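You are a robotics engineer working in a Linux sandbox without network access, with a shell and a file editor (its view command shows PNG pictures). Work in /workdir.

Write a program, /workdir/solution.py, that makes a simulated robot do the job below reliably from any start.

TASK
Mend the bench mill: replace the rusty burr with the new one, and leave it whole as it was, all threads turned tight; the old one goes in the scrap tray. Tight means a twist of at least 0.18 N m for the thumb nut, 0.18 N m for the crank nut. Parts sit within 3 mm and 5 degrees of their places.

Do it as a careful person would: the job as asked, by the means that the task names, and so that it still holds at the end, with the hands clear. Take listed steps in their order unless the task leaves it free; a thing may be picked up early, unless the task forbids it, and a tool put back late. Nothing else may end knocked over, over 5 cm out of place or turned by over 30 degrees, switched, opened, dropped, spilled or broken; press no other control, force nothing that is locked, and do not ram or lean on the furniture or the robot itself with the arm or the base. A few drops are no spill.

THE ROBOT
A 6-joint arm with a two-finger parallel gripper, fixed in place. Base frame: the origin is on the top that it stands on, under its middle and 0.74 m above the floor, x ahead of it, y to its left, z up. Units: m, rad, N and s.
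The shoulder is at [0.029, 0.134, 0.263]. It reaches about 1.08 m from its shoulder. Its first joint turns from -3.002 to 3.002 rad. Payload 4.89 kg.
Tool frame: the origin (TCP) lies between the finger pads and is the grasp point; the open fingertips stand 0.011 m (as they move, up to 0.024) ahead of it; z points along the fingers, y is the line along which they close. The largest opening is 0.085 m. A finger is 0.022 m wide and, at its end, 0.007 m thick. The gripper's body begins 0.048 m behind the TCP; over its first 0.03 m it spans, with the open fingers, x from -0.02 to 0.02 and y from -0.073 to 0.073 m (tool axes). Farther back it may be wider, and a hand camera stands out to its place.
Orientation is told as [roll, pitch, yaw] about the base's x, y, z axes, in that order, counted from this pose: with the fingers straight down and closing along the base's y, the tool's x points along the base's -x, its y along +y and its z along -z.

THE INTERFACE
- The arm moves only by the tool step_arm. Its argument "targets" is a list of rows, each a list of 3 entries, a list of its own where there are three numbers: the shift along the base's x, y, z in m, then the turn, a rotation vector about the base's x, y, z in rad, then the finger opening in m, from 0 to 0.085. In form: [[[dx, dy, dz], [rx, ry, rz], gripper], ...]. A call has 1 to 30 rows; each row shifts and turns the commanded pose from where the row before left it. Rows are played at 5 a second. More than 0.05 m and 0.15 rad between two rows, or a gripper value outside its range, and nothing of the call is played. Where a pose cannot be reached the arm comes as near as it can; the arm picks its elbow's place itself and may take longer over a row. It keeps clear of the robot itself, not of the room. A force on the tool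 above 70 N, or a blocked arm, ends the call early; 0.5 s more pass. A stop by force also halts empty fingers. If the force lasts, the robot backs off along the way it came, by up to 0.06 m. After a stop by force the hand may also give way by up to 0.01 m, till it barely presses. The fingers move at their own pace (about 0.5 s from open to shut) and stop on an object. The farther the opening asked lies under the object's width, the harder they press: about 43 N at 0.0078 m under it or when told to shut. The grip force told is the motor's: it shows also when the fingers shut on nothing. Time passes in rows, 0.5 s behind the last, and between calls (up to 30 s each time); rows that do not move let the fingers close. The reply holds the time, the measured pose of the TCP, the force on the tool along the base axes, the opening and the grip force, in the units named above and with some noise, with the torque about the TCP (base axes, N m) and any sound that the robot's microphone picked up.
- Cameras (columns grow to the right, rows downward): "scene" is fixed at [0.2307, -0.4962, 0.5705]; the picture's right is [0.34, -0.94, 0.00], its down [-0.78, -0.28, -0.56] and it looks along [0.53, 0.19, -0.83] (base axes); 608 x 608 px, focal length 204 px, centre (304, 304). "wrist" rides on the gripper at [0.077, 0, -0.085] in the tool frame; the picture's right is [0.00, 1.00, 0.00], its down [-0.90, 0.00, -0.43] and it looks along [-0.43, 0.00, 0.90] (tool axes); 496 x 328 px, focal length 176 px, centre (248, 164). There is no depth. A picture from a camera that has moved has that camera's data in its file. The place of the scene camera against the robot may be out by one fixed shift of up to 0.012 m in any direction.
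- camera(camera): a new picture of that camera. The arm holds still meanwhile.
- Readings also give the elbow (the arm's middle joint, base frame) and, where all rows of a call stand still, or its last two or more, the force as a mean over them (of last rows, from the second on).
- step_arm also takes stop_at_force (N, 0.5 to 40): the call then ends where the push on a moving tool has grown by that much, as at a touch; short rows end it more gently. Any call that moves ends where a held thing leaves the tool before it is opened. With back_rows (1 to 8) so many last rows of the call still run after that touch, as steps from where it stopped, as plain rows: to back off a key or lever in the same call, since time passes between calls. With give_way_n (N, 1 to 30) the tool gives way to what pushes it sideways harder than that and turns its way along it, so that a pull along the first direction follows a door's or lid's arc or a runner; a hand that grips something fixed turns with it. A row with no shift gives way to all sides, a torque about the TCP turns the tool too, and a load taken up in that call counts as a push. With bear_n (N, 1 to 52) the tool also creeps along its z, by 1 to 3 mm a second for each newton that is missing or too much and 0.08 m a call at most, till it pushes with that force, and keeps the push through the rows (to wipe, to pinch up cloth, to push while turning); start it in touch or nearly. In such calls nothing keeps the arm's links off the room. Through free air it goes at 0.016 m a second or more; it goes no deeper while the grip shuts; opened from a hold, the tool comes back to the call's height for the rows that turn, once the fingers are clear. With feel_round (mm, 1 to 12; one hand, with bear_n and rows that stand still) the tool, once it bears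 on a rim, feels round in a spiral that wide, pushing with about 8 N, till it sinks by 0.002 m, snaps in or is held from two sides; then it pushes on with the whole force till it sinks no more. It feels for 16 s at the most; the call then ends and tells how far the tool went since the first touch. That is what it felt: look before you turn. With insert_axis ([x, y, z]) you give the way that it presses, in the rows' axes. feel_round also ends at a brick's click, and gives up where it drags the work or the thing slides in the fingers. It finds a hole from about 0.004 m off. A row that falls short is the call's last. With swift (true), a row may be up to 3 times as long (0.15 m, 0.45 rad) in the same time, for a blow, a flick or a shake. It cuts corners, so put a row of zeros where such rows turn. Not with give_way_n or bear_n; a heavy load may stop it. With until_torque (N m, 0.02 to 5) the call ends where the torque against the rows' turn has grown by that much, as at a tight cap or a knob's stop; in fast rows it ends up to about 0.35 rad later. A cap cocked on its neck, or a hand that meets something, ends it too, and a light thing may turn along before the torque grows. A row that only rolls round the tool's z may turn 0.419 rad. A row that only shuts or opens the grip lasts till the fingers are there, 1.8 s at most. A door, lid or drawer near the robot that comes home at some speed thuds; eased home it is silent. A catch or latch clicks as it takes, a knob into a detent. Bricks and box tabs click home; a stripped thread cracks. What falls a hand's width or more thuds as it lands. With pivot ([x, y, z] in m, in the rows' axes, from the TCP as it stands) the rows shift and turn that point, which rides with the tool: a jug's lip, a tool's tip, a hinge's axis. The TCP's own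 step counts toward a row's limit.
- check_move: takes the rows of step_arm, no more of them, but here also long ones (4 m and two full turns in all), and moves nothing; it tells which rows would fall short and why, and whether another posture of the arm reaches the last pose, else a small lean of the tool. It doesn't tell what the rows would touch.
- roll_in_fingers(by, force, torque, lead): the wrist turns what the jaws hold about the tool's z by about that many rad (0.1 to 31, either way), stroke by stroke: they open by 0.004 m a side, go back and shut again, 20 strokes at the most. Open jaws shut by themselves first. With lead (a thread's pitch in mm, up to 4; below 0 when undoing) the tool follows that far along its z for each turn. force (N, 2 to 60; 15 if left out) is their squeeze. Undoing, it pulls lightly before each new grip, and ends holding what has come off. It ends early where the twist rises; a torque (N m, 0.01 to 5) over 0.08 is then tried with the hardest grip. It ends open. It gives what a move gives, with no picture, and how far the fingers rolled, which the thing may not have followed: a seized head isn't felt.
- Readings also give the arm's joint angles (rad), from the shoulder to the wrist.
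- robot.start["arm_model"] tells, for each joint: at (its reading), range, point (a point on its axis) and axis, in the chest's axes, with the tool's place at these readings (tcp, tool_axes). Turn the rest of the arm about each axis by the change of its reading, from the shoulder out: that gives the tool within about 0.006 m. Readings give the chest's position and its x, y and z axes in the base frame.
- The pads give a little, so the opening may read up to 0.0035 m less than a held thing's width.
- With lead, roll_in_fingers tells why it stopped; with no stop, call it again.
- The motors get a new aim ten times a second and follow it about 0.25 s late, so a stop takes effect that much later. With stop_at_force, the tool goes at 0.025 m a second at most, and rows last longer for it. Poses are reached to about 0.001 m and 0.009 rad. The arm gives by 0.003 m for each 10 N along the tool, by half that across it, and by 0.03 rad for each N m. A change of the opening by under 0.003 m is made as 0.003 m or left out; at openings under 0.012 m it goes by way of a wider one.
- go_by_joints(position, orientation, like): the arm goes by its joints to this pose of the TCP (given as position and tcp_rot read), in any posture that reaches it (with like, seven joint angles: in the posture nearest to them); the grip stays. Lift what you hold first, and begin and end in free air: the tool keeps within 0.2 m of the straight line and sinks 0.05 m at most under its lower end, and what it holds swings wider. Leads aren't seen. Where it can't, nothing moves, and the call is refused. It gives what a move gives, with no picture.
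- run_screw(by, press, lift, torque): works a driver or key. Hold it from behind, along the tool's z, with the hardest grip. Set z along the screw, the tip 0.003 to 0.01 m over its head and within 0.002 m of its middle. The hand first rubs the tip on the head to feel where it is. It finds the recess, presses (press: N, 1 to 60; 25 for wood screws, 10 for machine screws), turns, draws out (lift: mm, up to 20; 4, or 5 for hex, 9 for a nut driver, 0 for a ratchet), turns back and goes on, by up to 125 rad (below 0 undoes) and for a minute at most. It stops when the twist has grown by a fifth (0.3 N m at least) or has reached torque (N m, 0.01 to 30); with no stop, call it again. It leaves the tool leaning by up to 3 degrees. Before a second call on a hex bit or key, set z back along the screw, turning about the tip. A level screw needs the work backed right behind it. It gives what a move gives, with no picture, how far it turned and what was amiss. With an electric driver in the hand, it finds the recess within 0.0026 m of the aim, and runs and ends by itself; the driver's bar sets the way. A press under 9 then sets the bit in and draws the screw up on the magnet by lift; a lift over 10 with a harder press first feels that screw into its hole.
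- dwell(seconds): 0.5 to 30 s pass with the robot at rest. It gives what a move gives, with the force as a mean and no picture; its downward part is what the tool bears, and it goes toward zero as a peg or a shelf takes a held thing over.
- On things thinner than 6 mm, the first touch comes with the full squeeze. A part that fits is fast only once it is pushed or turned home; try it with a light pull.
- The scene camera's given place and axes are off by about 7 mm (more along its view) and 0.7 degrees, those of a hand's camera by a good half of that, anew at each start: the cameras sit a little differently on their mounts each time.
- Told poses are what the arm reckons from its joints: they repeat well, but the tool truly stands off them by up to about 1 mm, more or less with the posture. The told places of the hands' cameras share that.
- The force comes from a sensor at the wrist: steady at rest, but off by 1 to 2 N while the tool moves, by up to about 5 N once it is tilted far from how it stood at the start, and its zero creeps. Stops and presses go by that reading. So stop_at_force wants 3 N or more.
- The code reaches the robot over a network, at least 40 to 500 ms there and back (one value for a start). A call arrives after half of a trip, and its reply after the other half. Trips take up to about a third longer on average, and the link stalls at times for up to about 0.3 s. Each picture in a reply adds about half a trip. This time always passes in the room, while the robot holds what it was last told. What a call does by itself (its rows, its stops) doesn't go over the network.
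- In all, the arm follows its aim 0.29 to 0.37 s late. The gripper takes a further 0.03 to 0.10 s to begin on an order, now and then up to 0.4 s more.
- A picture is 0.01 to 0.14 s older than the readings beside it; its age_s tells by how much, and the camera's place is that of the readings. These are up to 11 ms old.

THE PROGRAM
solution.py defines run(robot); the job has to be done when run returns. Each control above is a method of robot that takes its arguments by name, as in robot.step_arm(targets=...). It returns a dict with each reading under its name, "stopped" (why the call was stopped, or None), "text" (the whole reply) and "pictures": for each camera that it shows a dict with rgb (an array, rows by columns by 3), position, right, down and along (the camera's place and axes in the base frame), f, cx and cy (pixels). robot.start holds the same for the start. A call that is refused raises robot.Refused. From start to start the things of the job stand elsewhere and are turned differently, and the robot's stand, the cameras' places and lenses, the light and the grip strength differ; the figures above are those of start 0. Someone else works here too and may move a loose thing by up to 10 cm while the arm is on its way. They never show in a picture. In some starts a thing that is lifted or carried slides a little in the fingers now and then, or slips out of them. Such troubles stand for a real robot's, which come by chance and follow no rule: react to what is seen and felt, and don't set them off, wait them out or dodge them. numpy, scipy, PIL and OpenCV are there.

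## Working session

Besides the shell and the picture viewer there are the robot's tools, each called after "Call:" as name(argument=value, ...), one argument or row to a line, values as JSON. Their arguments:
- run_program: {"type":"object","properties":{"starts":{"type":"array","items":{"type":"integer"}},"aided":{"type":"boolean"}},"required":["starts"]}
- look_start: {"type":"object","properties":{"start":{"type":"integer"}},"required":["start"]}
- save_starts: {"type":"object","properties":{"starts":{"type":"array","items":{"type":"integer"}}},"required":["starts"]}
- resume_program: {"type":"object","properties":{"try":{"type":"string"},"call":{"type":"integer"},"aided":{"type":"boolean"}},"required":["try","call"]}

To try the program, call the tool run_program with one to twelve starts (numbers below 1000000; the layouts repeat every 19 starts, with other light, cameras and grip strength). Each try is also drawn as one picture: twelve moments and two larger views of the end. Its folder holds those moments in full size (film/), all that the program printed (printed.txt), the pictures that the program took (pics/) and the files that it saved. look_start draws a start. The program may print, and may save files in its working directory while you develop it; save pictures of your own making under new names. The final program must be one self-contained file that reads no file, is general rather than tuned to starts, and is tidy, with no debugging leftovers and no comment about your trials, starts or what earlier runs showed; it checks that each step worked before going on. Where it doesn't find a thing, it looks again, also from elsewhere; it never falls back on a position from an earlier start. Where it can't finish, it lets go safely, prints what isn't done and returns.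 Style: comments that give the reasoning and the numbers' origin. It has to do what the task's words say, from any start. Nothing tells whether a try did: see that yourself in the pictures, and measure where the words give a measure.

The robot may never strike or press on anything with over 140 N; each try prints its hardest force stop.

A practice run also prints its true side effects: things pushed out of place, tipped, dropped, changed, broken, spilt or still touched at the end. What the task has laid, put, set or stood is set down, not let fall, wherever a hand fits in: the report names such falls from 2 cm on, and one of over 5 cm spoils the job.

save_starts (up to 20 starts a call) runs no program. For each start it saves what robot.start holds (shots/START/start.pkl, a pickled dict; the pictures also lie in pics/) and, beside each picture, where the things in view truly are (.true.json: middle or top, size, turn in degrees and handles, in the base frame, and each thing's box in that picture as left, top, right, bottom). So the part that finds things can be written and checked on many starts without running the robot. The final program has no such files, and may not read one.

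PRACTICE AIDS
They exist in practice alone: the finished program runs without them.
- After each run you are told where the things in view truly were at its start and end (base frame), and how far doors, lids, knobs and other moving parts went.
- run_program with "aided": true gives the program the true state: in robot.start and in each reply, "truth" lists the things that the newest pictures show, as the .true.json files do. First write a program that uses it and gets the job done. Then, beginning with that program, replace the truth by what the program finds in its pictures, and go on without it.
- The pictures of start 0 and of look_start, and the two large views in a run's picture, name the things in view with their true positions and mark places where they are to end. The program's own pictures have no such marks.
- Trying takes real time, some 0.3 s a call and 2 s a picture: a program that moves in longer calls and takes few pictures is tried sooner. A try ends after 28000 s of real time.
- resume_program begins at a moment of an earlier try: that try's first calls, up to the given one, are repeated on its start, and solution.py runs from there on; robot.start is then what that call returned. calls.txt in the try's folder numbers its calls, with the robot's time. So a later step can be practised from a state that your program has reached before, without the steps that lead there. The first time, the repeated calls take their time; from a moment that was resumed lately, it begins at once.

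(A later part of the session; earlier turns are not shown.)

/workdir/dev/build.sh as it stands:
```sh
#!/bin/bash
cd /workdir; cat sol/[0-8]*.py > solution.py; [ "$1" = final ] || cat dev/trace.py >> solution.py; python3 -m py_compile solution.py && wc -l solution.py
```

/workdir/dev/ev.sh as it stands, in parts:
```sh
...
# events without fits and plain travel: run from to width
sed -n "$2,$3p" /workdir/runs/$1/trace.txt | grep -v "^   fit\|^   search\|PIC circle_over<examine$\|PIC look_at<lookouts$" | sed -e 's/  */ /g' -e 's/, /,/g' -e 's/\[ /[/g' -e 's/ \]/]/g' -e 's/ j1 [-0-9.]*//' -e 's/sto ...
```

Call:
run_program(
  starts=[8,7,20,105,106,200,203,207,301,303],
  aided=true,
)

```text
start 8: the program ran to its end; ended at 1416 s after 532 calls; force stops 0; side effects: none; picture: runs/043_start8/film.png
truly, at the start (base frame, m): bench mill middle [0.426, -0.368, 0.089], turned 45.0 degrees; grinding cone middle [0.426, -0.367, 0.086], turned 45.0 degrees; burr middle [0.228, -0.217, 0.011], turned 166.0 degrees; copper hopper middle [0.426, -0.367, 0.123], turned 45.0 degrees; mill crank middle [0.396, -0.338, 0.172], turned 135.0 degrees; thumb nut middle [0.375, -0.419, 0.112], turned 45.0 degrees; thumb nut middle [0.477, -0.316, 0.112], turned 45.0 degrees; crank nut middle [0.426, -0.368, 0.174], turned 45.0 degrees; burr scrap top [0.652, -0.33, 0.004], turned 0.0 degrees; leaflet middle [0.444, 0.002, 0.133], turned 3.0 degrees
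truly, at the end (base frame, m): bench mill middle [0.425, -0.366, 0.089], turned 45.0 degrees; grinding cone middle [0.425, -0.366, 0.086], turned 45.0 degrees; burr middle [0.425, -0.366, 0.087], turned 118.0 degrees; copper hopper middle [0.425, -0.367, 0.123], turned 45.0 degrees; mill crank middle [0.396, -0.336, 0.172], turned 132.0 degrees; thumb nut middle [0.374, -0.417, 0.112], turned 46.0 degrees; thumb nut middle [0.476, -0.315, 0.112], turned 64.0 degrees; crank nut middle [0.425, -0.366, 0.174], turned -155.0 degrees; rusty burr middle [0.65, -0.328, 0.015], turned 45.0 degrees; burr scrap top [0.652, -0.33, 0.004], turned 0.0 degrees; leaflet middle [0.482, -0.014, 0.133], turned 5.0 degrees
The mill has its new burr and is whole again; the rusty burr is in the tray.
sim end 1415.8

start 7: the program ran to its end; ended at 1346 s after 551 calls; force stops 0; side effects: none; picture: runs/043_start7/film.png
truly, at the start (base frame, m): bench mill middle [0.436, -0.41, 0.089], turned 5.0 degrees; grinding cone middle [0.436, -0.41, 0.086], turned 5.0 degrees; burr middle [0.178, -0.312, 0.011], turned -38.0 degrees; copper hopper middle [0.436, -0.41, 0.123], turned 5.0 degrees; mill crank middle [0.432, -0.368, 0.173], turned 95.0 degrees; thumb nut middle [0.365, -0.417, 0.112], turned 5.0 degrees; thumb nut middle [0.508, -0.404, 0.112], turned 5.0 degrees; crank nut middle [0.436, -0.41, 0.174], turned 5.0 degrees; rusty burr middle [0.436, -0.41, 0.087], turned 5.0 degrees; burr scrap top [0.652, -0.38, 0.004], turned 0.0 degrees; leaflet middle [0.43, -0.104, 0.133], turned 14.0 degrees
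truly, at the end (base frame, m): bench mill middle [0.436, -0.409, 0.089], turned 5.0 degrees; grinding cone middle [0.436, -0.409, 0.086], turned 5.0 degrees; burr middle [0.435, -0.409, 0.087], turned -91.0 degrees; copper hopper middle [0.435, -0.409, 0.123], turned 5.0 degrees; mill crank middle [0.432, -0.367, 0.172], turned 95.0 degrees; thumb nut middle [0.364, -0.415, 0.112], turned -19.0 degrees; thumb nut middle [0.507, -0.402, 0.112], turned 8.0 degrees; crank nut middle [0.436, -0.409, 0.174], turned -144.0 degrees; rusty burr middle [0.652, -0.376, 0.015], turned -7.0 degrees; burr scrap top [0.652, -0.38, 0.004], turned 0.0 degrees; leaflet middle [0.425, -0.119, 0.133], turned 17.0 degrees
Trouble: the new burr is not where the fingers shut.
The mill has its new burr and is whole again; the rusty burr is in the tray.
sim end 1345.8

start 20: the program ran to its end; ended at 1533 s after 650 calls; force stops 0; side effects: none; picture: runs/043_start20/film.png
truly, at the start (base frame, m): bench mill middle [0.501, -0.326, 0.089], turned -10.0 degrees; grinding cone middle [0.501, -0.326, 0.086], turned -10.0 degrees; burr middle [0.271, -0.344, 0.011], turned 89.0 degrees; copper hopper middle [0.501, -0.326, 0.123], turned -10.0 degrees; mill crank middle [0.508, -0.284, 0.173], turned 80.0 degrees; thumb nut middle [0.43, -0.314, 0.112], turned -10.0 degrees; thumb nut middle [0.572, -0.338, 0.112], turned -10.0 degrees; crank nut middle [0.501, -0.326, 0.174], turned -10.0 degrees; rusty burr middle [0.501, -0.326, 0.087], turned -10.0 degrees; burr scrap top [0.702, -0.33, 0.004], turned 0.0 degrees; leaflet middle [0.64, -0.006, 0.133], turned -2.0 degrees
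truly, at the end (base frame, m): bench mill middle [0.5, -0.324, 0.089], turned -10.0 degrees; burr middle [0.5, -0.324, 0.087], turned 86.0 degrees; copper hopper middle [0.5, -0.324, 0.123], turned -10.0 degrees; mill crank middle [0.507, -0.282, 0.172], turned 80.0 degrees; thumb nut middle [0.429, -0.311, 0.112], turned -99.0 degrees; thumb nut middle [0.571, -0.336, 0.112], turned 141.0 degrees; crank nut middle [0.5, -0.324, 0.174], turned -157.0 degrees; rusty burr middle [0.7, -0.326, 0.015], turned -7.0 degrees; burr scrap top [0.702, -0.33, 0.004], turned 0.0 degrees; leaflet middle [0.64, -0.006, 0.133], turned -2.0 degrees
Trouble: the hopper slipped out of the fingers.
Trouble: the thumb nut slipped out of the fingers.
The mill has its new burr and is whole again; the rusty burr is in the tray.
sim end 1532.8

start 105: the program ran to its end; ended at 1555 s after 592 calls; force stops 0; side effects: none; picture: runs/043_start105/film.png
truly, at the start (base frame, m): bench mill middle [0.427, -0.364, 0.089], turned -25.0 degrees; grinding cone middle [0.427, -0.364, 0.086], turned -25.0 degrees; burr middle [0.212, -0.544, 0.011], turned -171.0 degrees; copper hopper middle [0.427, -0.364, 0.123], turned -25.0 degrees; mill crank middle [0.445, -0.325, 0.172], turned 65.0 degrees; thumb nut middle [0.362, -0.334, 0.112], turned -25.0 degrees; thumb nut middle [0.493, -0.394, 0.112], turned -25.0 degrees; crank nut middle [0.427, -0.364, 0.174], turned -25.0 degrees; rusty burr middle [0.427, -0.364, 0.087], turned -25.0 degrees; burr scrap top [0.652, -0.38, 0.004], turned 0.0 degrees
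truly, at the end (base frame, m): bench mill middle [0.427, -0.363, 0.089], turned -25.0 degrees; grinding cone middle [0.427, -0.363, 0.086], turned -25.0 degrees; burr middle [0.427, -0.362, 0.087], turned 97.0 degrees; copper hopper middle [0.427, -0.363, 0.123], turned -25.0 degrees; mill crank middle [0.444, -0.325, 0.172], turned 65.0 degrees; thumb nut middle [0.362, -0.332, 0.112], turned 9.0 degrees; thumb nut middle [0.492, -0.394, 0.112], turned -160.0 degrees; crank nut middle [0.427, -0.363, 0.174], turned -147.0 degrees; rusty burr middle [0.65, -0.381, 0.015], turned 51.0 degrees; burr scrap top [0.652, -0.38, 0.004], turned 0.0 degrees; leaflet middle [0.499, -0.085, 0.133], turned 8.0 degrees
Trouble: the thumb nut slipped out of the fingers.
Trouble: the thumb nut lies nowhere loose, so it has dropped onto its post.
The mill has its new burr and is whole again; the rusty burr is in the tray.
sim end 1555.1

start 106: the program ran to its end; ended at 1662 s after 659 calls; force stops 0; side effects: none; picture: runs/043_start106/film.png
truly, at the start (base frame, m): bench mill middle [0.468, -0.348, 0.089], turned 13.0 degrees; grinding cone middle [0.468, -0.348, 0.086], turned 13.0 degrees; burr middle [0.268, -0.341, 0.011], turned 102.0 degrees; copper hopper middle [0.468, -0.348, 0.123], turned 13.0 degrees; mill crank middle [0.459, -0.307, 0.173], turned 103.0 degrees; thumb nut middle [0.398, -0.365, 0.112], turned 13.0 degrees; thumb nut middle [0.538, -0.331, 0.112], turned 13.0 degrees; crank nut middle [0.468, -0.348, 0.174], turned 13.0 degrees; rusty burr middle [0.468, -0.348, 0.087], turned 13.0 degrees; burr scrap top [0.702, -0.38, 0.004], turned 0.0 degrees; white grounds cup middle [0.587, -0.595, 0.019], turned -14.0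 degrees
truly, at the end (base frame, m): bench mill middle [0.467, -0.346, 0.089], turned 13.0 degrees; burr middle [0.467, -0.345, 0.087], turned -100.0 degrees; copper hopper middle [0.468, -0.346, 0.123], turned 13.0 degrees; mill crank middle [0.458, -0.305, 0.172], turned 101.0 degrees; thumb nut middle [0.397, -0.362, 0.112], turned -30.0 degrees; thumb nut middle [0.537, -0.329, 0.112], turned 139.0 degrees; crank nut middle [0.467, -0.346, 0.174], turned -134.0 degrees; rusty burr middle [0.703, -0.378, 0.015], turned 7.0 degrees; burr scrap top [0.702, -0.38, 0.004], turned 0.0 degrees; leaflet middle [0.645, -0.07, 0.133], turned -1.0 degrees
Trouble: the new burr is not where the fingers shut.
Trouble: the thumb nut slipped out of the fingers.
Trouble: the fingers met something on the way down to the thumb nut.
Trouble: the fingers met something on the way down to the thumb nut.
Trouble: the crank slipped out of the fingers.
The mill has its new burr and is whole again; the rusty burr is in the tray.
sim end 1661.8

start 200: the program ran to its end; ended at 1741 s after 677 calls; force stops 0; side effects: none; picture: runs/043_start200/film.png
truly, at the start (base frame, m): bench mill middle [0.427, -0.364, 0.089], turned -25.0 degrees; grinding cone middle [0.427, -0.364, 0.086], turned -25.0 degrees; burr middle [0.212, -0.544, 0.011], turned -171.0 degrees; copper hopper middle [0.427, -0.364, 0.123], turned -25.0 degrees; mill crank middle [0.445, -0.325, 0.172], turned 65.0 degrees; thumb nut middle [0.362, -0.334, 0.112], turned -25.0 degrees; thumb nut middle [0.493, -0.394, 0.112], turned -25.0 degrees; crank nut middle [0.427, -0.364, 0.174], turned -25.0 degrees; rusty burr middle [0.427, -0.364, 0.087], turned -25.0 degrees; burr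 scrap top [0.652, -0.38, 0.004], turned 0.0 degrees; leaflet middle [0.499, -0.085, 0.133], turned 8.0 degrees
truly, at the end (base frame, m): bench mill middle [0.427, -0.362, 0.089], turned -25.0 degrees; burr middle [0.427, -0.363, 0.087], turned 97.0 degrees; copper hopper middle [0.427, -0.362, 0.123], turned -25.0 degrees; mill crank middle [0.444, -0.324, 0.172], turned 66.0 degrees; thumb nut middle [0.362, -0.331, 0.112], turned 7.0 degrees; thumb nut middle [0.492, -0.393, 0.112], turned 57.0 degrees; crank nut middle [0.427, -0.362, 0.174], turned 110.0 degrees; rusty burr middle [0.65, -0.377, 0.015], turned -49.0 degrees; burr scrap top [0.652, -0.38, 0.004], turned 0.0 degrees; leaflet middle [0.499, -0.085, 0.133], turned 8.0 degrees
Trouble: the hopper does not go home.
The mill has its new burr and is whole again; the rusty burr is in the tray.
sim end 1740.8

start 203: the program ran to its end; ended at 1487 s after 618 calls; force stops 0; side effects: none; picture: runs/043_start203/film.png
truly, at the start (base frame, m): bench mill middle [0.423, -0.287, 0.089], turned -2.0 degrees; grinding cone middle [0.423, -0.287, 0.086], turned -2.0 degrees; burr middle [0.307, -0.491, 0.011], turned -45.0 degrees; copper hopper middle [0.423, -0.287, 0.123], turned -2.0 degrees; mill crank middle [0.424, -0.245, 0.173], turned 88.0 degrees; thumb nut middle [0.351, -0.285, 0.112], turned -2.0 degrees; thumb nut middle [0.495, -0.289, 0.112], turned -2.0 degrees; crank nut middle [0.423, -0.287, 0.174], turned -2.0 degrees; rusty burr middle [0.423, -0.287, 0.087], turned -2.0 degrees; burr scrap top [0.652, -0.33, 0.004], turned 0.0 degrees
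truly, at the end (base frame, m): bench mill middle [0.422, -0.285, 0.089], turned -2.0 degrees; grinding cone middle [0.422, -0.285, 0.086], turned -2.0 degrees; burr middle [0.422, -0.285, 0.087], turned -42.0 degrees; copper hopper middle [0.422, -0.285, 0.123], turned -2.0 degrees; mill crank middle [0.423, -0.243, 0.172], turned 88.0 degrees; thumb nut middle [0.35, -0.282, 0.112], turned -14.0 degrees; thumb nut middle [0.494, -0.288, 0.112], turned -75.0 degrees; crank nut middle [0.422, -0.285, 0.174], turned -163.0 degrees; rusty burr middle [0.649, -0.326, 0.015], turned 2.0 degrees; burr scrap top [0.652, -0.33, 0.004], turned 0.0 degrees; leaflet middle [0.635, -0.029, 0.133], turned 11.0 degrees
Trouble: the thumb nut slipped out of the fingers.
Trouble: the thumb nut lies nowhere loose, so it has dropped onto its post.
The mill has its new burr and is whole again; the rusty burr is in the tray.
sim end 1486.6

start 207: the program ran to its end; ended at 1447 s after 588 calls; force stops 0; side effects: none; picture: runs/043_start207/film.png
truly, at the start (base frame, m): bench mill middle [0.41, -0.4, 0.089], turned -33.0 degrees; grinding cone middle [0.41, -0.4, 0.086], turned -33.0 degrees; burr middle [0.205, -0.38, 0.011], turned 43.0 degrees; copper hopper middle [0.41, -0.4, 0.123], turned -33.0 degrees; mill crank middle [0.433, -0.365, 0.173], turned 57.0 degrees; thumb nut middle [0.35, -0.361, 0.112], turned -33.0 degrees; thumb nut middle [0.471, -0.439, 0.112], turned -33.0 degrees; crank nut middle [0.41, -0.4, 0.174], turned -33.0 degrees; rusty burr middle [0.41, -0.4, 0.087], turned -33.0 degrees; burr scrap top [0.652, -0.38, 0.004], turned 0.0 degrees; leaflet middle [0.52, -0.094, 0.133], turned 20.0 degrees; white grounds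 cup middle [0.537, -0.595, 0.019], turned -14.0 degrees; scrap tray middle [0.652, -0.38, 0.013], turned 0.0 degrees
truly, at the end (base frame, m): bench mill middle [0.41, -0.399, 0.089], turned -33.0 degrees; grinding cone middle [0.41, -0.399, 0.086], turned -33.0 degrees; burr middle [0.41, -0.4, 0.087], turned -32.0 degrees; copper hopper middle [0.41, -0.399, 0.123], turned -33.0 degrees; mill crank middle [0.434, -0.365, 0.172], turned 54.0 degrees; thumb nut middle [0.35, -0.36, 0.112], turned -172.0 degrees; thumb nut middle [0.47, -0.438, 0.112], turned 18.0 degrees; crank nut middle [0.41, -0.399, 0.174], turned -72.0 degrees; rusty burr middle [0.65, -0.376, 0.015], turned -34.0 degrees; burr scrap top [0.652, -0.38, 0.004], turned 0.0 degrees; leaflet middle [0.52, -0.094, 0.133], turned 20.0 degrees
Trouble: the thumb nut slipped out of the fingers.
The mill has its new burr and is whole again; the rusty burr is in the tray.
sim end 1446.8

start 301: the program ran to its end; ended at 1255 s after 501 calls; force stops 0; side effects: none; picture: runs/043_start301/film.png
truly, at the start (base frame, m): bench mill middle [0.462, -0.275, 0.089], turned -13.0 degrees; grinding cone middle [0.462, -0.275, 0.086], turned -13.0 degrees; burr middle [0.26, -0.313, 0.011], turned -108.0 degrees; copper hopper middle [0.462, -0.275, 0.123], turned -13.0 degrees; mill crank middle [0.472, -0.233, 0.173], turned 77.0 degrees; thumb nut middle [0.392, -0.258, 0.112], turned -13.0 degrees; thumb nut middle [0.532, -0.292, 0.112], turned -13.0 degrees; crank nut middle [0.462, -0.275, 0.174], turned -13.0 degrees; rusty burr middle [0.462, -0.275, 0.087], turned -13.0 degrees; burr scrap top [0.752, -0.33, 0.004], turned 0.0 degrees; leaflet middle [0.756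, 0.023, 0.133], turned 1.0 degrees
truly, at the end (base frame, m): bench mill middle [0.461, -0.273, 0.089], turned -14.0 degrees; burr middle [0.462, -0.274, 0.087], turned -109.0 degrees; copper hopper middle [0.461, -0.273, 0.123], turned -14.0 degrees; mill crank middle [0.471, -0.233, 0.172], turned 75.0 degrees; thumb nut middle [0.391, -0.256, 0.112], turned -104.0 degrees; thumb nut middle [0.531, -0.291, 0.112], turned -88.0 degrees; crank nut middle [0.461, -0.273, 0.174], turned -151.0 degrees; rusty burr middle [0.752, -0.325, 0.015], turned -19.0 degrees; burr scrap top [0.752, -0.33, 0.004], turned 0.0 degrees; leaflet middle [0.756, 0.023, 0.133], turned 1.0 degrees
The mill has its new burr and is whole again; the rusty burr is in the tray.
sim end 1254.9

start 303: the program ran to its end; ended at 1376 s after 551 calls; force stops 0; side effects: none; picture: runs/043_start303/film.png
truly, at the start (base frame, m): bench mill middle [0.532, -0.411, 0.089], turned 16.0 degrees; grinding cone middle [0.532, -0.411, 0.086], turned 16.0 degrees; burr middle [0.261, -0.354, 0.011], turned 57.0 degrees; copper hopper middle [0.532, -0.411, 0.123], turned 16.0 degrees; mill crank middle [0.52, -0.37, 0.173], turned 106.0 degrees; thumb nut middle [0.463, -0.431, 0.112], turned 16.0 degrees; thumb nut middle [0.601, -0.392, 0.112], turned 16.0 degrees; crank nut middle [0.532, -0.411, 0.174], turned 16.0 degrees; rusty burr middle [0.532, -0.411, 0.087], turned 16.0 degrees; burr scrap top [0.752, -0.38, 0.004], turned 0.0 degrees; leaflet middle [0.784, -0.129, 0.133], turned 18.0 degrees
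truly, at the end (base frame, m): bench mill middle [0.531, -0.41, 0.089], turned 16.0 degrees; grinding cone middle [0.531, -0.41, 0.086], turned 16.0 degrees; burr middle [0.531, -0.409, 0.087], turned -41.0 degrees; copper hopper middle [0.531, -0.41, 0.123], turned 15.0 degrees; mill crank middle [0.52, -0.369, 0.172], turned 105.0 degrees; thumb nut middle [0.462, -0.429, 0.112], turned -145.0 degrees; thumb nut middle [0.6, -0.39, 0.112], turned 6.0 degrees; crank nut middle [0.531, -0.41, 0.174], turned -148.0 degrees; rusty burr middle [0.751, -0.377, 0.015], turned -4.0 degrees; burr scrap top [0.752, -0.38, 0.004], turned 0.0 degrees; leaflet middle [0.784, -0.129, 0.133], turned 18.0 degrees
Trouble: the rusty burr slipped out of the fingers.
Trouble: the rusty burr lies nowhere loose, so it has dropped onto its post.
The mill has its new burr and is whole again; the rusty burr is in the tray.
sim end 1376.0
```

```bash
cd /workdir && for r in 043_start7 043_start106; do n=$(grep -n "new burr is not where" runs/$r/trace.txt | head -1 | cut -d: -f1); echo $r; sed -n "$((n-22)),$((n+6))p" runs/$r/trace.txt | grep -v "^   fit" | sed -e 's/  */ /g' -e 's/, /,/g' -e 's/\[ /[/g' -e 's/ j1 [-0-9.]*//' -e "s/('\(bench\|grinding\|white\|scrap\|rusty\|copper\|mill\|thumb\|crank\|burr scrap\|leaf\)[^)]*)//g" | cut -c1-135; grep "fit spot" runs/$r/trace.txt | head -2 | cut -c1-120; done; grep -c "^== crank_error" runs/043*/trace.txt | tr '\n' ' '
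```

```text
043_start7
#251 PIC look_at<lookouts 
 search find_tray<scrap_in_tray [(0.96,[652.0,-376.0,0.0])]
== put_on new burr
#252 658.4 go<travel [435. -410.2 250.1] [0.0,0.627,-1.59] F [-1.2,1.0,1.2] Mz -0.11 w 0.0852 
#253 PIC hover<put_on
#255 664.9 go<travel [180.9 -314.2 250.4] [-0.002,0.632,-0.578] F [-1.9,0.1,0.1] Mz -0.06 w 0.0852 
#256 671.7 feel_to<travel [180.9 -314.6 160.7] [-0.002,0.632,-0.578] F [-1.8,0.4,1.4] Mz -0.02 w 0.0852 stop_at_force 
#257 677.0 feel_to<travel [180.9 -314.2 91.8] [-0.002,0.632,-0.578] F [-1.6,0.9,0.2] Mz 0.03 w 0.0852 stop_at_force 
#258 PIC pick<put_on
 search sightings<spot [(0.94,[179.0,-312.0,0.0]),(0.62,[117.0,-194.0,0.0])]
#259 679.2 go<travel [180.9 -314.3 91.8] [-0.002,0.632,-0.578] F [-1.5,0.7,0.3] Mz 0.03 w 0.0653 
#260 680.7 feel_to<travel [181.2 -313.9 82. ] [-0.002,0.632,-0.578] F [-2.0,0.4,0.4] Mz -0.02 w 0.0653 stop_at_force 
#261 684.9 feel_to<lower_fingers [180.9 -313.6 31.4] [-0.002,0.634,-0.578] F [-2.1,0.2,0.4] Mz -0.06 w 0.0653 stop_at_force 
#262 686.1 grasp<take [180.9 -313.6 31.6] [0.003,0.625,-0.574] F [-2.2,0.4,0.5] Mz -0.04 w 0.0404 
!! TROUBLE the new burr is not where the fingers shut
#263 687.3 recover<persist [181. -313.6 31.4] [-0.002,0.632,-0.578] F [-2.0,0.1,1.0] Mz -0.05 w 0.0544 
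#264 690.0 feel_to<recover [180.9 -313.4 61.9] [-0.002,0.632,-0.578] F [-2.2,0.4,-0.1] Mz -0.06 w 0.0544 stop_at_force 
#265 691.8 go<go_height [180.7 -313.8 250.7] [0.002,0.626,-0.573] F [-2.4,0.6,0.2] Mz -0.06 w 0.0544 
#266 697.8 go<travel [264.6 -281.2 325.9] [0.0,-0.005,-2.772] F [-0.4,0.0,-0.1] Mz -0.03 w 0.0852 
#267 700.4 feel_to<travel [264.6 -281.6 299.8] [-0.001,-0.005,-2.77] F [-0.4,0.2,0.2] Mz 0.0 w 0.0852 stop_at_force 
#268 PIC look_at<lookouts ('burr',[0.098,-0.286,0.011],-39.0,0)
   fit spot_mill<survey [ 440. -416.   10.] -> [ 437.75 -410.93    5.23] 0.84 
   fit spot_mill<survey [ 437.8 -410.9    5. ] -> [ 437.67 -409.4     5.31] 0.88 
043_start106
#241 654.7 go<go_height [701.1 -380.4 85.6] [0.0,0.634,-2.285] F [0.9,0.0,0.2] Mz 0.03 w 0.0653 
#242 658.4 go<travel [748.2 -299.8 299.8] [-0.002,-0.002,-2.101] F [-0.7,-0.1,-0.5] Mz 0.0 w 0.0851 
#243 PIC look_at<lookouts 
 search find_tray<scrap_in_tray [(0.93,[703.0,-378.0,0.0])]
== put_on new burr
#244 662.1 go<travel [467.9 -346.6 249.3] [0.0,0.632,-2.176] F [1.3,1.0,1.5] Mz 0.03 w 0.0851 
#245 PIC hover<put_on
#247 669.5 go<travel [269.2 -336.9 249.8] [0.009,0.632,1.436] F [-0.8,1.2,-2.6] Mz 0.12 w 0.0851 
#248 671.4 go<travel [268.6 -336.5 91.9] [0.002,0.625,1.431] F [-1.7,1.7,-2.6] Mz 0.2 w 0.0851 
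#249 PIC pick<put_on
 search sightings<spot [(0.99,[269.0,-340.0,0.0]),(0.61,[359.0,-416.0,0.0])]
#250 674.0 go<travel [268.1 -337.2 81.9] [0.002,0.625,1.431] F [-1.2,0.7,-3.2] Mz 0.17 w 0.0653 
#251 678.2 feel_to<lower_fingers [268. -337.3 31.8] [0.002,0.625,1.431] F [-1.6,1.3,-3.1] Mz 0.21 w 0.0653 stop_at_force 
#252 679.5 grasp<take [268. -337.3 31.7] [0.002,0.625,1.431] F [-1.4,1.0,-2.9] Mz 0.18 w 0.04 
!! TROUBLE the new burr is not where the fingers shut
#253 681.1 recover<persist [268. -337.3 31.7] [0.002,0.625,1.431] F [-1.5,0.9,-3.0] Mz 0.19 w 0.0541 
#254 684.0 feel_to<recover [268.1 -337.2 61.4] [0.002,0.625,1.431] F [-1.6,0.8,-3.2] Mz 0.18 w 0.0541 stop_at_force 
#255 685.8 go<go_height [268. -337.1 250. ] [0.002,0.625,1.431] F [-1.8,1.0,-3.5] Mz 0.19 w 0.0541 
#256 692.7 go<travel [335. -295.9 299.5] [0.002,0.075,-2.07] F [-0.5,-0.1,-0.4] Mz -0.02 w 0.0851 
#257 694.9 go<travel [344.6 -289.6 299.4] [0.002,0.0,-2.588] F [-0.7,0.4,-0.7] Mz -0.01 w 0.0851 
#258 PIC look_at<lookouts ('burr',[0.297,-0.269,0.011],95.0,0)
   fit spot_mill<survey [ 472. -352.   10.] -> [ 470.49 -348.37   13.5 ] 0.85 
   fit spot_mill<survey [ 470.5 -344.4   15. ] -> [ 469.88 -342.87   13.33] 0.87 
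runs/043_start105/trace.txt:1 runs/043_start106/trace.txt:1 runs/043_start20/trace.txt:1 runs/043_start200/trace.txt:2 runs/043_start203/trace.txt:1 runs/043_start207/trace.txt:1 runs/043_start301/trace.txt:1 runs/043_start303/trace.txt:1 runs/043_start7/trace.txt:1 runs/043_start8/trace.txt:1 
```

```bash
cd /workdir && dev/build.sh final && python3 - <<'E'
import ast,collections,re
src=open('/workdir/solution.py').read()
t=ast.parse(src)
defs=set();uses=collections.Counter()
for n in ast.walk(t):
    if isinstance(n,(ast.FunctionDef,ast.ClassDef)): defs.add(n.name)
    elif isinstance(n,ast.Name):
        if isinstance(n.ctx,ast.Store): defs.add(n.id)
        else: uses[n.id]+=1
    elif isinstance(n,ast.Attribute):
        if isinstance(n.ctx,ast.Store): defs.add(n.attr)
        else: uses[n.attr]+=1
print("unused:",[d for d in defs if not uses[d]])
for f in ast.walk(t):
    if isinstance(f,ast.FunctionDef):
        st={n.id for n in ast.walk(f) if isinstance(n,ast.Name) and isinstance(n.ctx,ast.Store)}|{a.arg for a in f.args.args}
        ld={n.id for n in ast.walk(f) if isinstance(n,ast.Name) and isinstance(n.ctx,ast.Load)}
        u=st-ld-{'_','self'}
        if u: print(f.name,u)
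print('truth' in src, 'pickle' in src)
E
md5sum solution.py; rm -f solution_final_v5.py.bak
```

```text
1551 solution.py
unused: ['__init__', '_', 'run']
False False
871df7c74181357a598a7ae9f2c9ea3f  solution.py
```

Call:
run_program(
  starts=[400,401,402,403,404,405,406,407,408],
  aided=false,
)

```text
start 400: the program ran to its end; ended at 1495 s after 540 calls; force stops 0; side effects: none; picture: runs/044_start400/film.png
truly, at the start (base frame, m): bench mill middle [0.501, -0.326, 0.089], turned -10.0 degrees; grinding cone middle [0.501, -0.326, 0.086], turned -10.0 degrees; burr middle [0.271, -0.344, 0.011], turned 89.0 degrees; copper hopper middle [0.501, -0.326, 0.123], turned -10.0 degrees; mill crank middle [0.508, -0.284, 0.173], turned 80.0 degrees; thumb nut middle [0.43, -0.314, 0.112], turned -10.0 degrees; thumb nut middle [0.572, -0.338, 0.112], turned -10.0 degrees; crank nut middle [0.501, -0.326, 0.174], turned -10.0 degrees; rusty burr middle [0.501, -0.326, 0.087], turned -10.0 degrees; burr scrap top [0.702, -0.33, 0.004], turned 0.0 degrees
truly, at the end (base frame, m): bench mill middle [0.501, -0.325, 0.089], turned -9.0 degrees; grinding cone middle [0.501, -0.325, 0.086], turned -9.0 degrees; burr middle [0.5, -0.325, 0.087], turned 87.0 degrees; copper hopper middle [0.5, -0.325, 0.123], turned -10.0 degrees; mill crank middle [0.506, -0.284, 0.172], turned 81.0 degrees; thumb nut middle [0.43, -0.313, 0.112], turned -30.0 degrees; thumb nut middle [0.572, -0.337, 0.112], turned -32.0 degrees; crank nut middle [0.501, -0.325, 0.174], turned -157.0 degrees; rusty burr middle [0.701, -0.326, 0.015], turned -17.0 degrees; burr scrap top [0.702, -0.33, 0.004], turned 0.0 degrees; leaflet middle [0.64, -0.006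, 0.133], turned -2.0 degrees
Trouble: the hopper slipped out of the fingers.
The mill has its new burr and is whole again; the rusty burr is in the tray.

start 401: the program ran to its end; ended at 1380 s after 516 calls; force stops 0; side effects: none; picture: runs/044_start401/film.png
truly, at the start (base frame, m): bench mill middle [0.419, -0.402, 0.089], turned -3.0 degrees; grinding cone middle [0.419, -0.402, 0.086], turned -3.0 degrees; burr middle [0.261, -0.229, 0.011], turned -52.0 degrees; copper hopper middle [0.419, -0.402, 0.123], turned -3.0 degrees; mill crank middle [0.422, -0.359, 0.173], turned 87.0 degrees; thumb nut middle [0.348, -0.398, 0.112], turned -3.0 degrees; thumb nut middle [0.491, -0.406, 0.112], turned -3.0 degrees; crank nut middle [0.419, -0.402, 0.174], turned -3.0 degrees; rusty burr middle [0.419, -0.402, 0.087], turned -3.0 degrees; burr scrap top [0.631, -0.239, 0.004], turned 76.0 degrees; leaflet middle [0.711, 0.038, 0.133], turned 12.0 degrees; scrap tray middle [0.631, -0.239, 0.013], turned 76.0 degrees
truly, at the end (base frame, m): bench mill middle [0.419, -0.401, 0.089], turned -4.0 degrees; grinding cone middle [0.419, -0.401, 0.086], turned -4.0 degrees; burr middle [0.42, -0.401, 0.087], turned -89.0 degrees; copper hopper middle [0.419, -0.401, 0.123], turned -4.0 degrees; mill crank middle [0.421, -0.359, 0.172], turned 86.0 degrees; thumb nut middle [0.347, -0.397, 0.112], turned -22.0 degrees; thumb nut middle [0.491, -0.406, 0.112], turned 18.0 degrees; crank nut middle [0.419, -0.401, 0.174], turned 158.0 degrees; rusty burr middle [0.631, -0.237, 0.015], turned -57.0 degrees; burr scrap top [0.631, -0.239, 0.004], turned 76.0 degrees; leaflet middle [0.711, 0.038, 0.133], turned 12.0 degrees
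The mill has its new burr and is whole again; the rusty burr is in the tray.

start 402: the program ran to its end; ended at 1252 s after 524 calls; force stops 0; side effects: none; picture: runs/044_start402/film.png
truly, at the start (base frame, m): bench mill middle [0.543, -0.387, 0.089], turned -12.0 degrees; grinding cone middle [0.543, -0.387, 0.086], turned -12.0 degrees; burr middle [0.568, -0.227, 0.011], turned 78.0 degrees; copper hopper middle [0.543, -0.387, 0.123], turned -12.0 degrees; mill crank middle [0.552, -0.345, 0.173], turned 78.0 degrees; thumb nut middle [0.473, -0.372, 0.112], turned -12.0 degrees; thumb nut middle [0.614, -0.402, 0.112], turned -12.0 degrees; crank nut middle [0.543, -0.387, 0.174], turned -12.0 degrees; rusty burr middle [0.543, -0.387, 0.087], turned -12.0 degrees; burr scrap top [0.752, -0.33, 0.004], turned 0.0 degrees; leaflet middle [0.637, -0.046, 0.133], turned 11.0 degrees
truly, at the end (base frame, m): bench mill middle [0.543, -0.385, 0.089], turned -12.0 degrees; grinding cone middle [0.543, -0.385, 0.086], turned -12.0 degrees; burr middle [0.543, -0.385, 0.087], turned -6.0 degrees; copper hopper middle [0.543, -0.386, 0.123], turned -13.0 degrees; mill crank middle [0.552, -0.344, 0.172], turned 76.0 degrees; thumb nut middle [0.473, -0.37, 0.112], turned -37.0 degrees; thumb nut middle [0.613, -0.401, 0.112], turned -9.0 degrees; crank nut middle [0.543, -0.385, 0.174], turned 131.0 degrees; rusty burr middle [0.752, -0.328, 0.015], turned -16.0 degrees; burr scrap top [0.752, -0.33, 0.004], turned 0.0 degrees; leaflet middle [0.637, -0.046, 0.133], turned 11.0 degrees
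The mill has its new burr and is whole again; the rusty burr is in the tray.

start 403: the program ran to its end; ended at 1330 s after 504 calls; force stops 0; side effects: none; picture: runs/044_start403/film.png
truly, at the start (base frame, m): bench mill middle [0.468, -0.367, 0.089], turned 29.0 degrees; grinding cone middle [0.468, -0.367, 0.086], turned 29.0 degrees; burr middle [0.159, -0.434, 0.011], turned -31.0 degrees; copper hopper middle [0.468, -0.367, 0.123], turned 29.0 degrees; mill crank middle [0.447, -0.33, 0.173], turned 119.0 degrees; thumb nut middle [0.405, -0.402, 0.112], turned 29.0 degrees; thumb nut middle [0.531, -0.332, 0.112], turned 29.0 degrees; crank nut middle [0.468, -0.367, 0.174], turned 29.0 degrees; rusty burr middle [0.468, -0.367, 0.087], turned 29.0 degrees; burr scrap top [0.702, -0.38, 0.004], turned 0.0 degrees; leaflet middle [0.726, -0.108, 0.133], turned -7.0 degrees
truly, at the end (base frame, m): bench mill middle [0.467, -0.365, 0.089], turned 29.0 degrees; grinding cone middle [0.467, -0.365, 0.086], turned 29.0 degrees; burr middle [0.467, -0.365, 0.087], turned -131.0 degrees; copper hopper middle [0.467, -0.365, 0.123], turned 29.0 degrees; mill crank middle [0.446, -0.329, 0.172], turned 119.0 degrees; thumb nut middle [0.404, -0.401, 0.112], turned -4.0 degrees; thumb nut middle [0.53, -0.33, 0.112], turned 18.0 degrees; crank nut middle [0.467, -0.365, 0.174], turned -147.0 degrees; rusty burr middle [0.698, -0.377, 0.015], turned 24.0 degrees; burr scrap top [0.702, -0.38, 0.004], turned 0.0 degrees; leaflet middle [0.726, -0.108, 0.133], turned -7.0 degrees
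The mill has its new burr and is whole again; the rusty burr is in the tray.

start 404: the program ran to its end; ended at 1574 s after 627 calls; force stops 0; side effects: none; picture: runs/044_start404/film.png
truly, at the start (base frame, m): bench mill middle [0.481, -0.373, 0.089], turned 24.0 degrees; grinding cone middle [0.481, -0.373, 0.086], turned 24.0 degrees; burr middle [0.175, -0.312, 0.011], turned -39.0 degrees; copper hopper middle [0.481, -0.373, 0.123], turned 24.0 degrees; mill crank middle [0.464, -0.334, 0.173], turned 114.0 degrees; thumb nut middle [0.415, -0.402, 0.112], turned 24.0 degrees; thumb nut middle [0.547, -0.344, 0.112], turned 24.0 degrees; crank nut middle [0.481, -0.373, 0.174], turned 24.0 degrees; rusty burr middle [0.481, -0.373, 0.087], turned 24.0 degrees; burr scrap top [0.702, -0.38, 0.004], turned 0.0 degrees; leaflet middle [0.645, -0.078, 0.133], turned 17.0 degrees
truly, at the end (base frame, m): bench mill middle [0.48, -0.371, 0.089], turned 23.0 degrees; grinding cone middle [0.479, -0.371, 0.086], turned 23.0 degrees; burr middle [0.48, -0.371, 0.087], turned 149.0 degrees; copper hopper middle [0.48, -0.371, 0.123], turned 23.0 degrees; mill crank middle [0.464, -0.332, 0.172], turned 111.0 degrees; thumb nut middle [0.414, -0.4, 0.112], turned -62.0 degrees; thumb nut middle [0.546, -0.342, 0.112], turned -19.0 degrees; crank nut middle [0.48, -0.371, 0.174], turned -174.0 degrees; rusty burr middle [0.701, -0.377, 0.015], turned 8.0 degrees; burr scrap top [0.702, -0.38, 0.004], turned 0.0 degrees; leaflet middle [0.645, -0.078, 0.133], turned 17.0 degrees
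Trouble: the new burr slipped out of the fingers.
The mill has its new burr and is whole again; the rusty burr is in the tray.

start 405: the program ran to its end; ended at 1189 s after 506 calls; force stops 0; side effects: none; picture: runs/044_start405/film.png
truly, at the start (base frame, m): bench mill middle [0.498, -0.336, 0.089], turned -24.0 degrees; grinding cone middle [0.498, -0.336, 0.086], turned -24.0 degrees; burr middle [0.371, -0.507, 0.011], turned -25.0 degrees; copper hopper middle [0.498, -0.336, 0.123], turned -24.0 degrees; mill crank middle [0.515, -0.297, 0.172], turned 66.0 degrees; thumb nut middle [0.432, -0.307, 0.112], turned -24.0 degrees; thumb nut middle [0.564, -0.365, 0.112], turned -24.0 degrees; crank nut middle [0.498, -0.336, 0.174], turned -24.0 degrees; rusty burr middle [0.498, -0.336, 0.087], turned -24.0 degrees; burr scrap top [0.752, -0.33, 0.004], turned 0.0 degrees; leaflet middle [0.726, -0.003, 0.133], turned -2.0 degrees
truly, at the end (base frame, m): bench mill middle [0.497, -0.334, 0.089], turned -25.0 degrees; grinding cone middle [0.497, -0.334, 0.086], turned -24.0 degrees; burr middle [0.497, -0.335, 0.087], turned -26.0 degrees; copper hopper middle [0.497, -0.334, 0.123], turned -24.0 degrees; mill crank middle [0.514, -0.296, 0.172], turned 66.0 degrees; thumb nut middle [0.431, -0.304, 0.112], turned -112.0 degrees; thumb nut middle [0.562, -0.364, 0.112], turned 56.0 degrees; crank nut middle [0.497, -0.334, 0.174], turned -155.0 degrees; rusty burr middle [0.753, -0.328, 0.015], turned -28.0 degrees; burr scrap top [0.752, -0.33, 0.004], turned 0.0 degrees; leaflet middle [0.726, -0.003, 0.133], turned -2.0 degrees
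The mill has its new burr and is whole again; the rusty burr is in the tray.

start 406: the program ran to its end; ended at 1291 s after 521 calls; force stops 0; side effects: none; picture: runs/044_start406/film.png
truly, at the start (base frame, m): bench mill middle [0.436, -0.41, 0.089], turned 5.0 degrees; grinding cone middle [0.436, -0.41, 0.086], turned 5.0 degrees; burr middle [0.178, -0.312, 0.011], turned -38.0 degrees; copper hopper middle [0.436, -0.41, 0.123], turned 5.0 degrees; mill crank middle [0.432, -0.368, 0.173], turned 95.0 degrees; thumb nut middle [0.365, -0.417, 0.112], turned 5.0 degrees; thumb nut middle [0.508, -0.404, 0.112], turned 5.0 degrees; crank nut middle [0.436, -0.41, 0.174], turned 5.0 degrees; rusty burr middle [0.436, -0.41, 0.087], turned 5.0 degrees; burr scrap top [0.652, -0.38, 0.004], turned 0.0 degrees; leaflet middle [0.43, -0.104, 0.133], turned 14.0 degrees; scrap tray middle [0.652, -0.38, 0.013], turned 0.0 degrees
truly, at the end (base frame, m): bench mill middle [0.436, -0.408, 0.089], turned 5.0 degrees; grinding cone middle [0.436, -0.408, 0.086], turned 5.0 degrees; burr middle [0.436, -0.408, 0.087], turned -86.0 degrees; copper hopper middle [0.436, -0.408, 0.123], turned 6.0 degrees; mill crank middle [0.432, -0.366, 0.172], turned 94.0 degrees; thumb nut middle [0.364, -0.415, 0.112], turned -36.0 degrees; thumb nut middle [0.507, -0.402, 0.112], turned 13.0 degrees; crank nut middle [0.436, -0.408, 0.174], turned 168.0 degrees; rusty burr middle [0.651, -0.381, 0.015], turned 73.0 degrees; burr scrap top [0.652, -0.38, 0.004], turned 0.0 degrees; leaflet middle [0.43, -0.104, 0.133], turned 14.0 degrees
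The mill has its new burr and is whole again; the rusty burr is in the tray.

start 407: the program ran to its end; ended at 1286 s after 544 calls; force stops 0; side effects: none; picture: runs/044_start407/film.png
truly, at the start (base frame, m): bench mill middle [0.426, -0.368, 0.089], turned 45.0 degrees; grinding cone middle [0.426, -0.367, 0.086], turned 45.0 degrees; burr middle [0.228, -0.217, 0.011], turned 166.0 degrees; copper hopper middle [0.426, -0.367, 0.123], turned 45.0 degrees; mill crank middle [0.396, -0.338, 0.172], turned 135.0 degrees; thumb nut middle [0.375, -0.419, 0.112], turned 45.0 degrees; thumb nut middle [0.477, -0.316, 0.112], turned 45.0 degrees; crank nut middle [0.426, -0.368, 0.174], turned 45.0 degrees; rusty burr middle [0.426, -0.367, 0.087], turned 45.0 degrees; burr scrap top [0.652, -0.33, 0.004], turned 0.0 degrees; leaflet middle [0.444, 0.002, 0.133], turned 3.0 degrees; scrap tray middle [0.652, -0.33, 0.013], turned 0.0 degrees
truly, at the end (base frame, m): bench mill middle [0.424, -0.366, 0.089], turned 45.0 degrees; grinding cone middle [0.424, -0.366, 0.086], turned 45.0 degrees; burr middle [0.424, -0.366, 0.087], turned 117.0 degrees; copper hopper middle [0.425, -0.366, 0.123], turned 45.0 degrees; mill crank middle [0.395, -0.335, 0.172], turned 132.0 degrees; thumb nut middle [0.373, -0.417, 0.112], turned 46.0 degrees; thumb nut middle [0.475, -0.315, 0.112], turned 48.0 degrees; crank nut middle [0.424, -0.366, 0.174], turned -171.0 degrees; rusty burr middle [0.651, -0.328, 0.015], turned 55.0 degrees; burr scrap top [0.652, -0.33, 0.004], turned 0.0 degrees; leaflet middle [0.482, -0.013, 0.133], turned 5.0 degrees
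The mill has its new burr and is whole again; the rusty burr is in the tray.

start 408: the program ran to its end; ended at 1393 s after 519 calls; force stops 0; side effects: none; picture: runs/044_start408/film.png
truly, at the start (base frame, m): bench mill middle [0.352, -0.348, 0.089], turned -15.0 degrees; grinding cone middle [0.352, -0.348, 0.086], turned -15.0 degrees; burr middle [0.523, -0.284, 0.011], turned 46.0 degrees; copper hopper middle [0.352, -0.348, 0.123], turned -15.0 degrees; mill crank middle [0.363, -0.307, 0.172], turned 75.0 degrees; thumb nut middle [0.283, -0.329, 0.112], turned -15.0 degrees; thumb nut middle [0.421, -0.367, 0.112], turned -15.0 degrees; crank nut middle [0.352, -0.348, 0.174], turned -15.0 degrees; rusty burr middle [0.352, -0.348, 0.087], turned -15.0 degrees; burr scrap top [0.652, -0.33, 0.004], turned 0.0 degrees; leaflet middle [0.651, -0.015, 0.133], turned 5.0 degrees; scrap tray middle [0.652, -0.33, 0.013], turned 0.0 degrees
truly, at the end (base frame, m): bench mill middle [0.352, -0.346, 0.089], turned -16.0 degrees; grinding cone middle [0.352, -0.346, 0.086], turned -16.0 degrees; burr middle [0.352, -0.346, 0.087], turned -36.0 degrees; copper hopper middle [0.352, -0.345, 0.123], turned -16.0 degrees; mill crank middle [0.362, -0.305, 0.172], turned 75.0 degrees; thumb nut middle [0.283, -0.326, 0.112], turned -58.0 degrees; thumb nut middle [0.421, -0.366, 0.112], turned -46.0 degrees; crank nut middle [0.352, -0.346, 0.174], turned -173.0 degrees; rusty burr middle [0.651, -0.324, 0.015], turned -18.0 degrees; burr scrap top [0.652, -0.33, 0.004], turned 0.0 degrees; leaflet middle [0.651, -0.015, 0.133], turned 5.0 degrees
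The mill has its new burr and is whole again; the rusty burr is in the tray.
```

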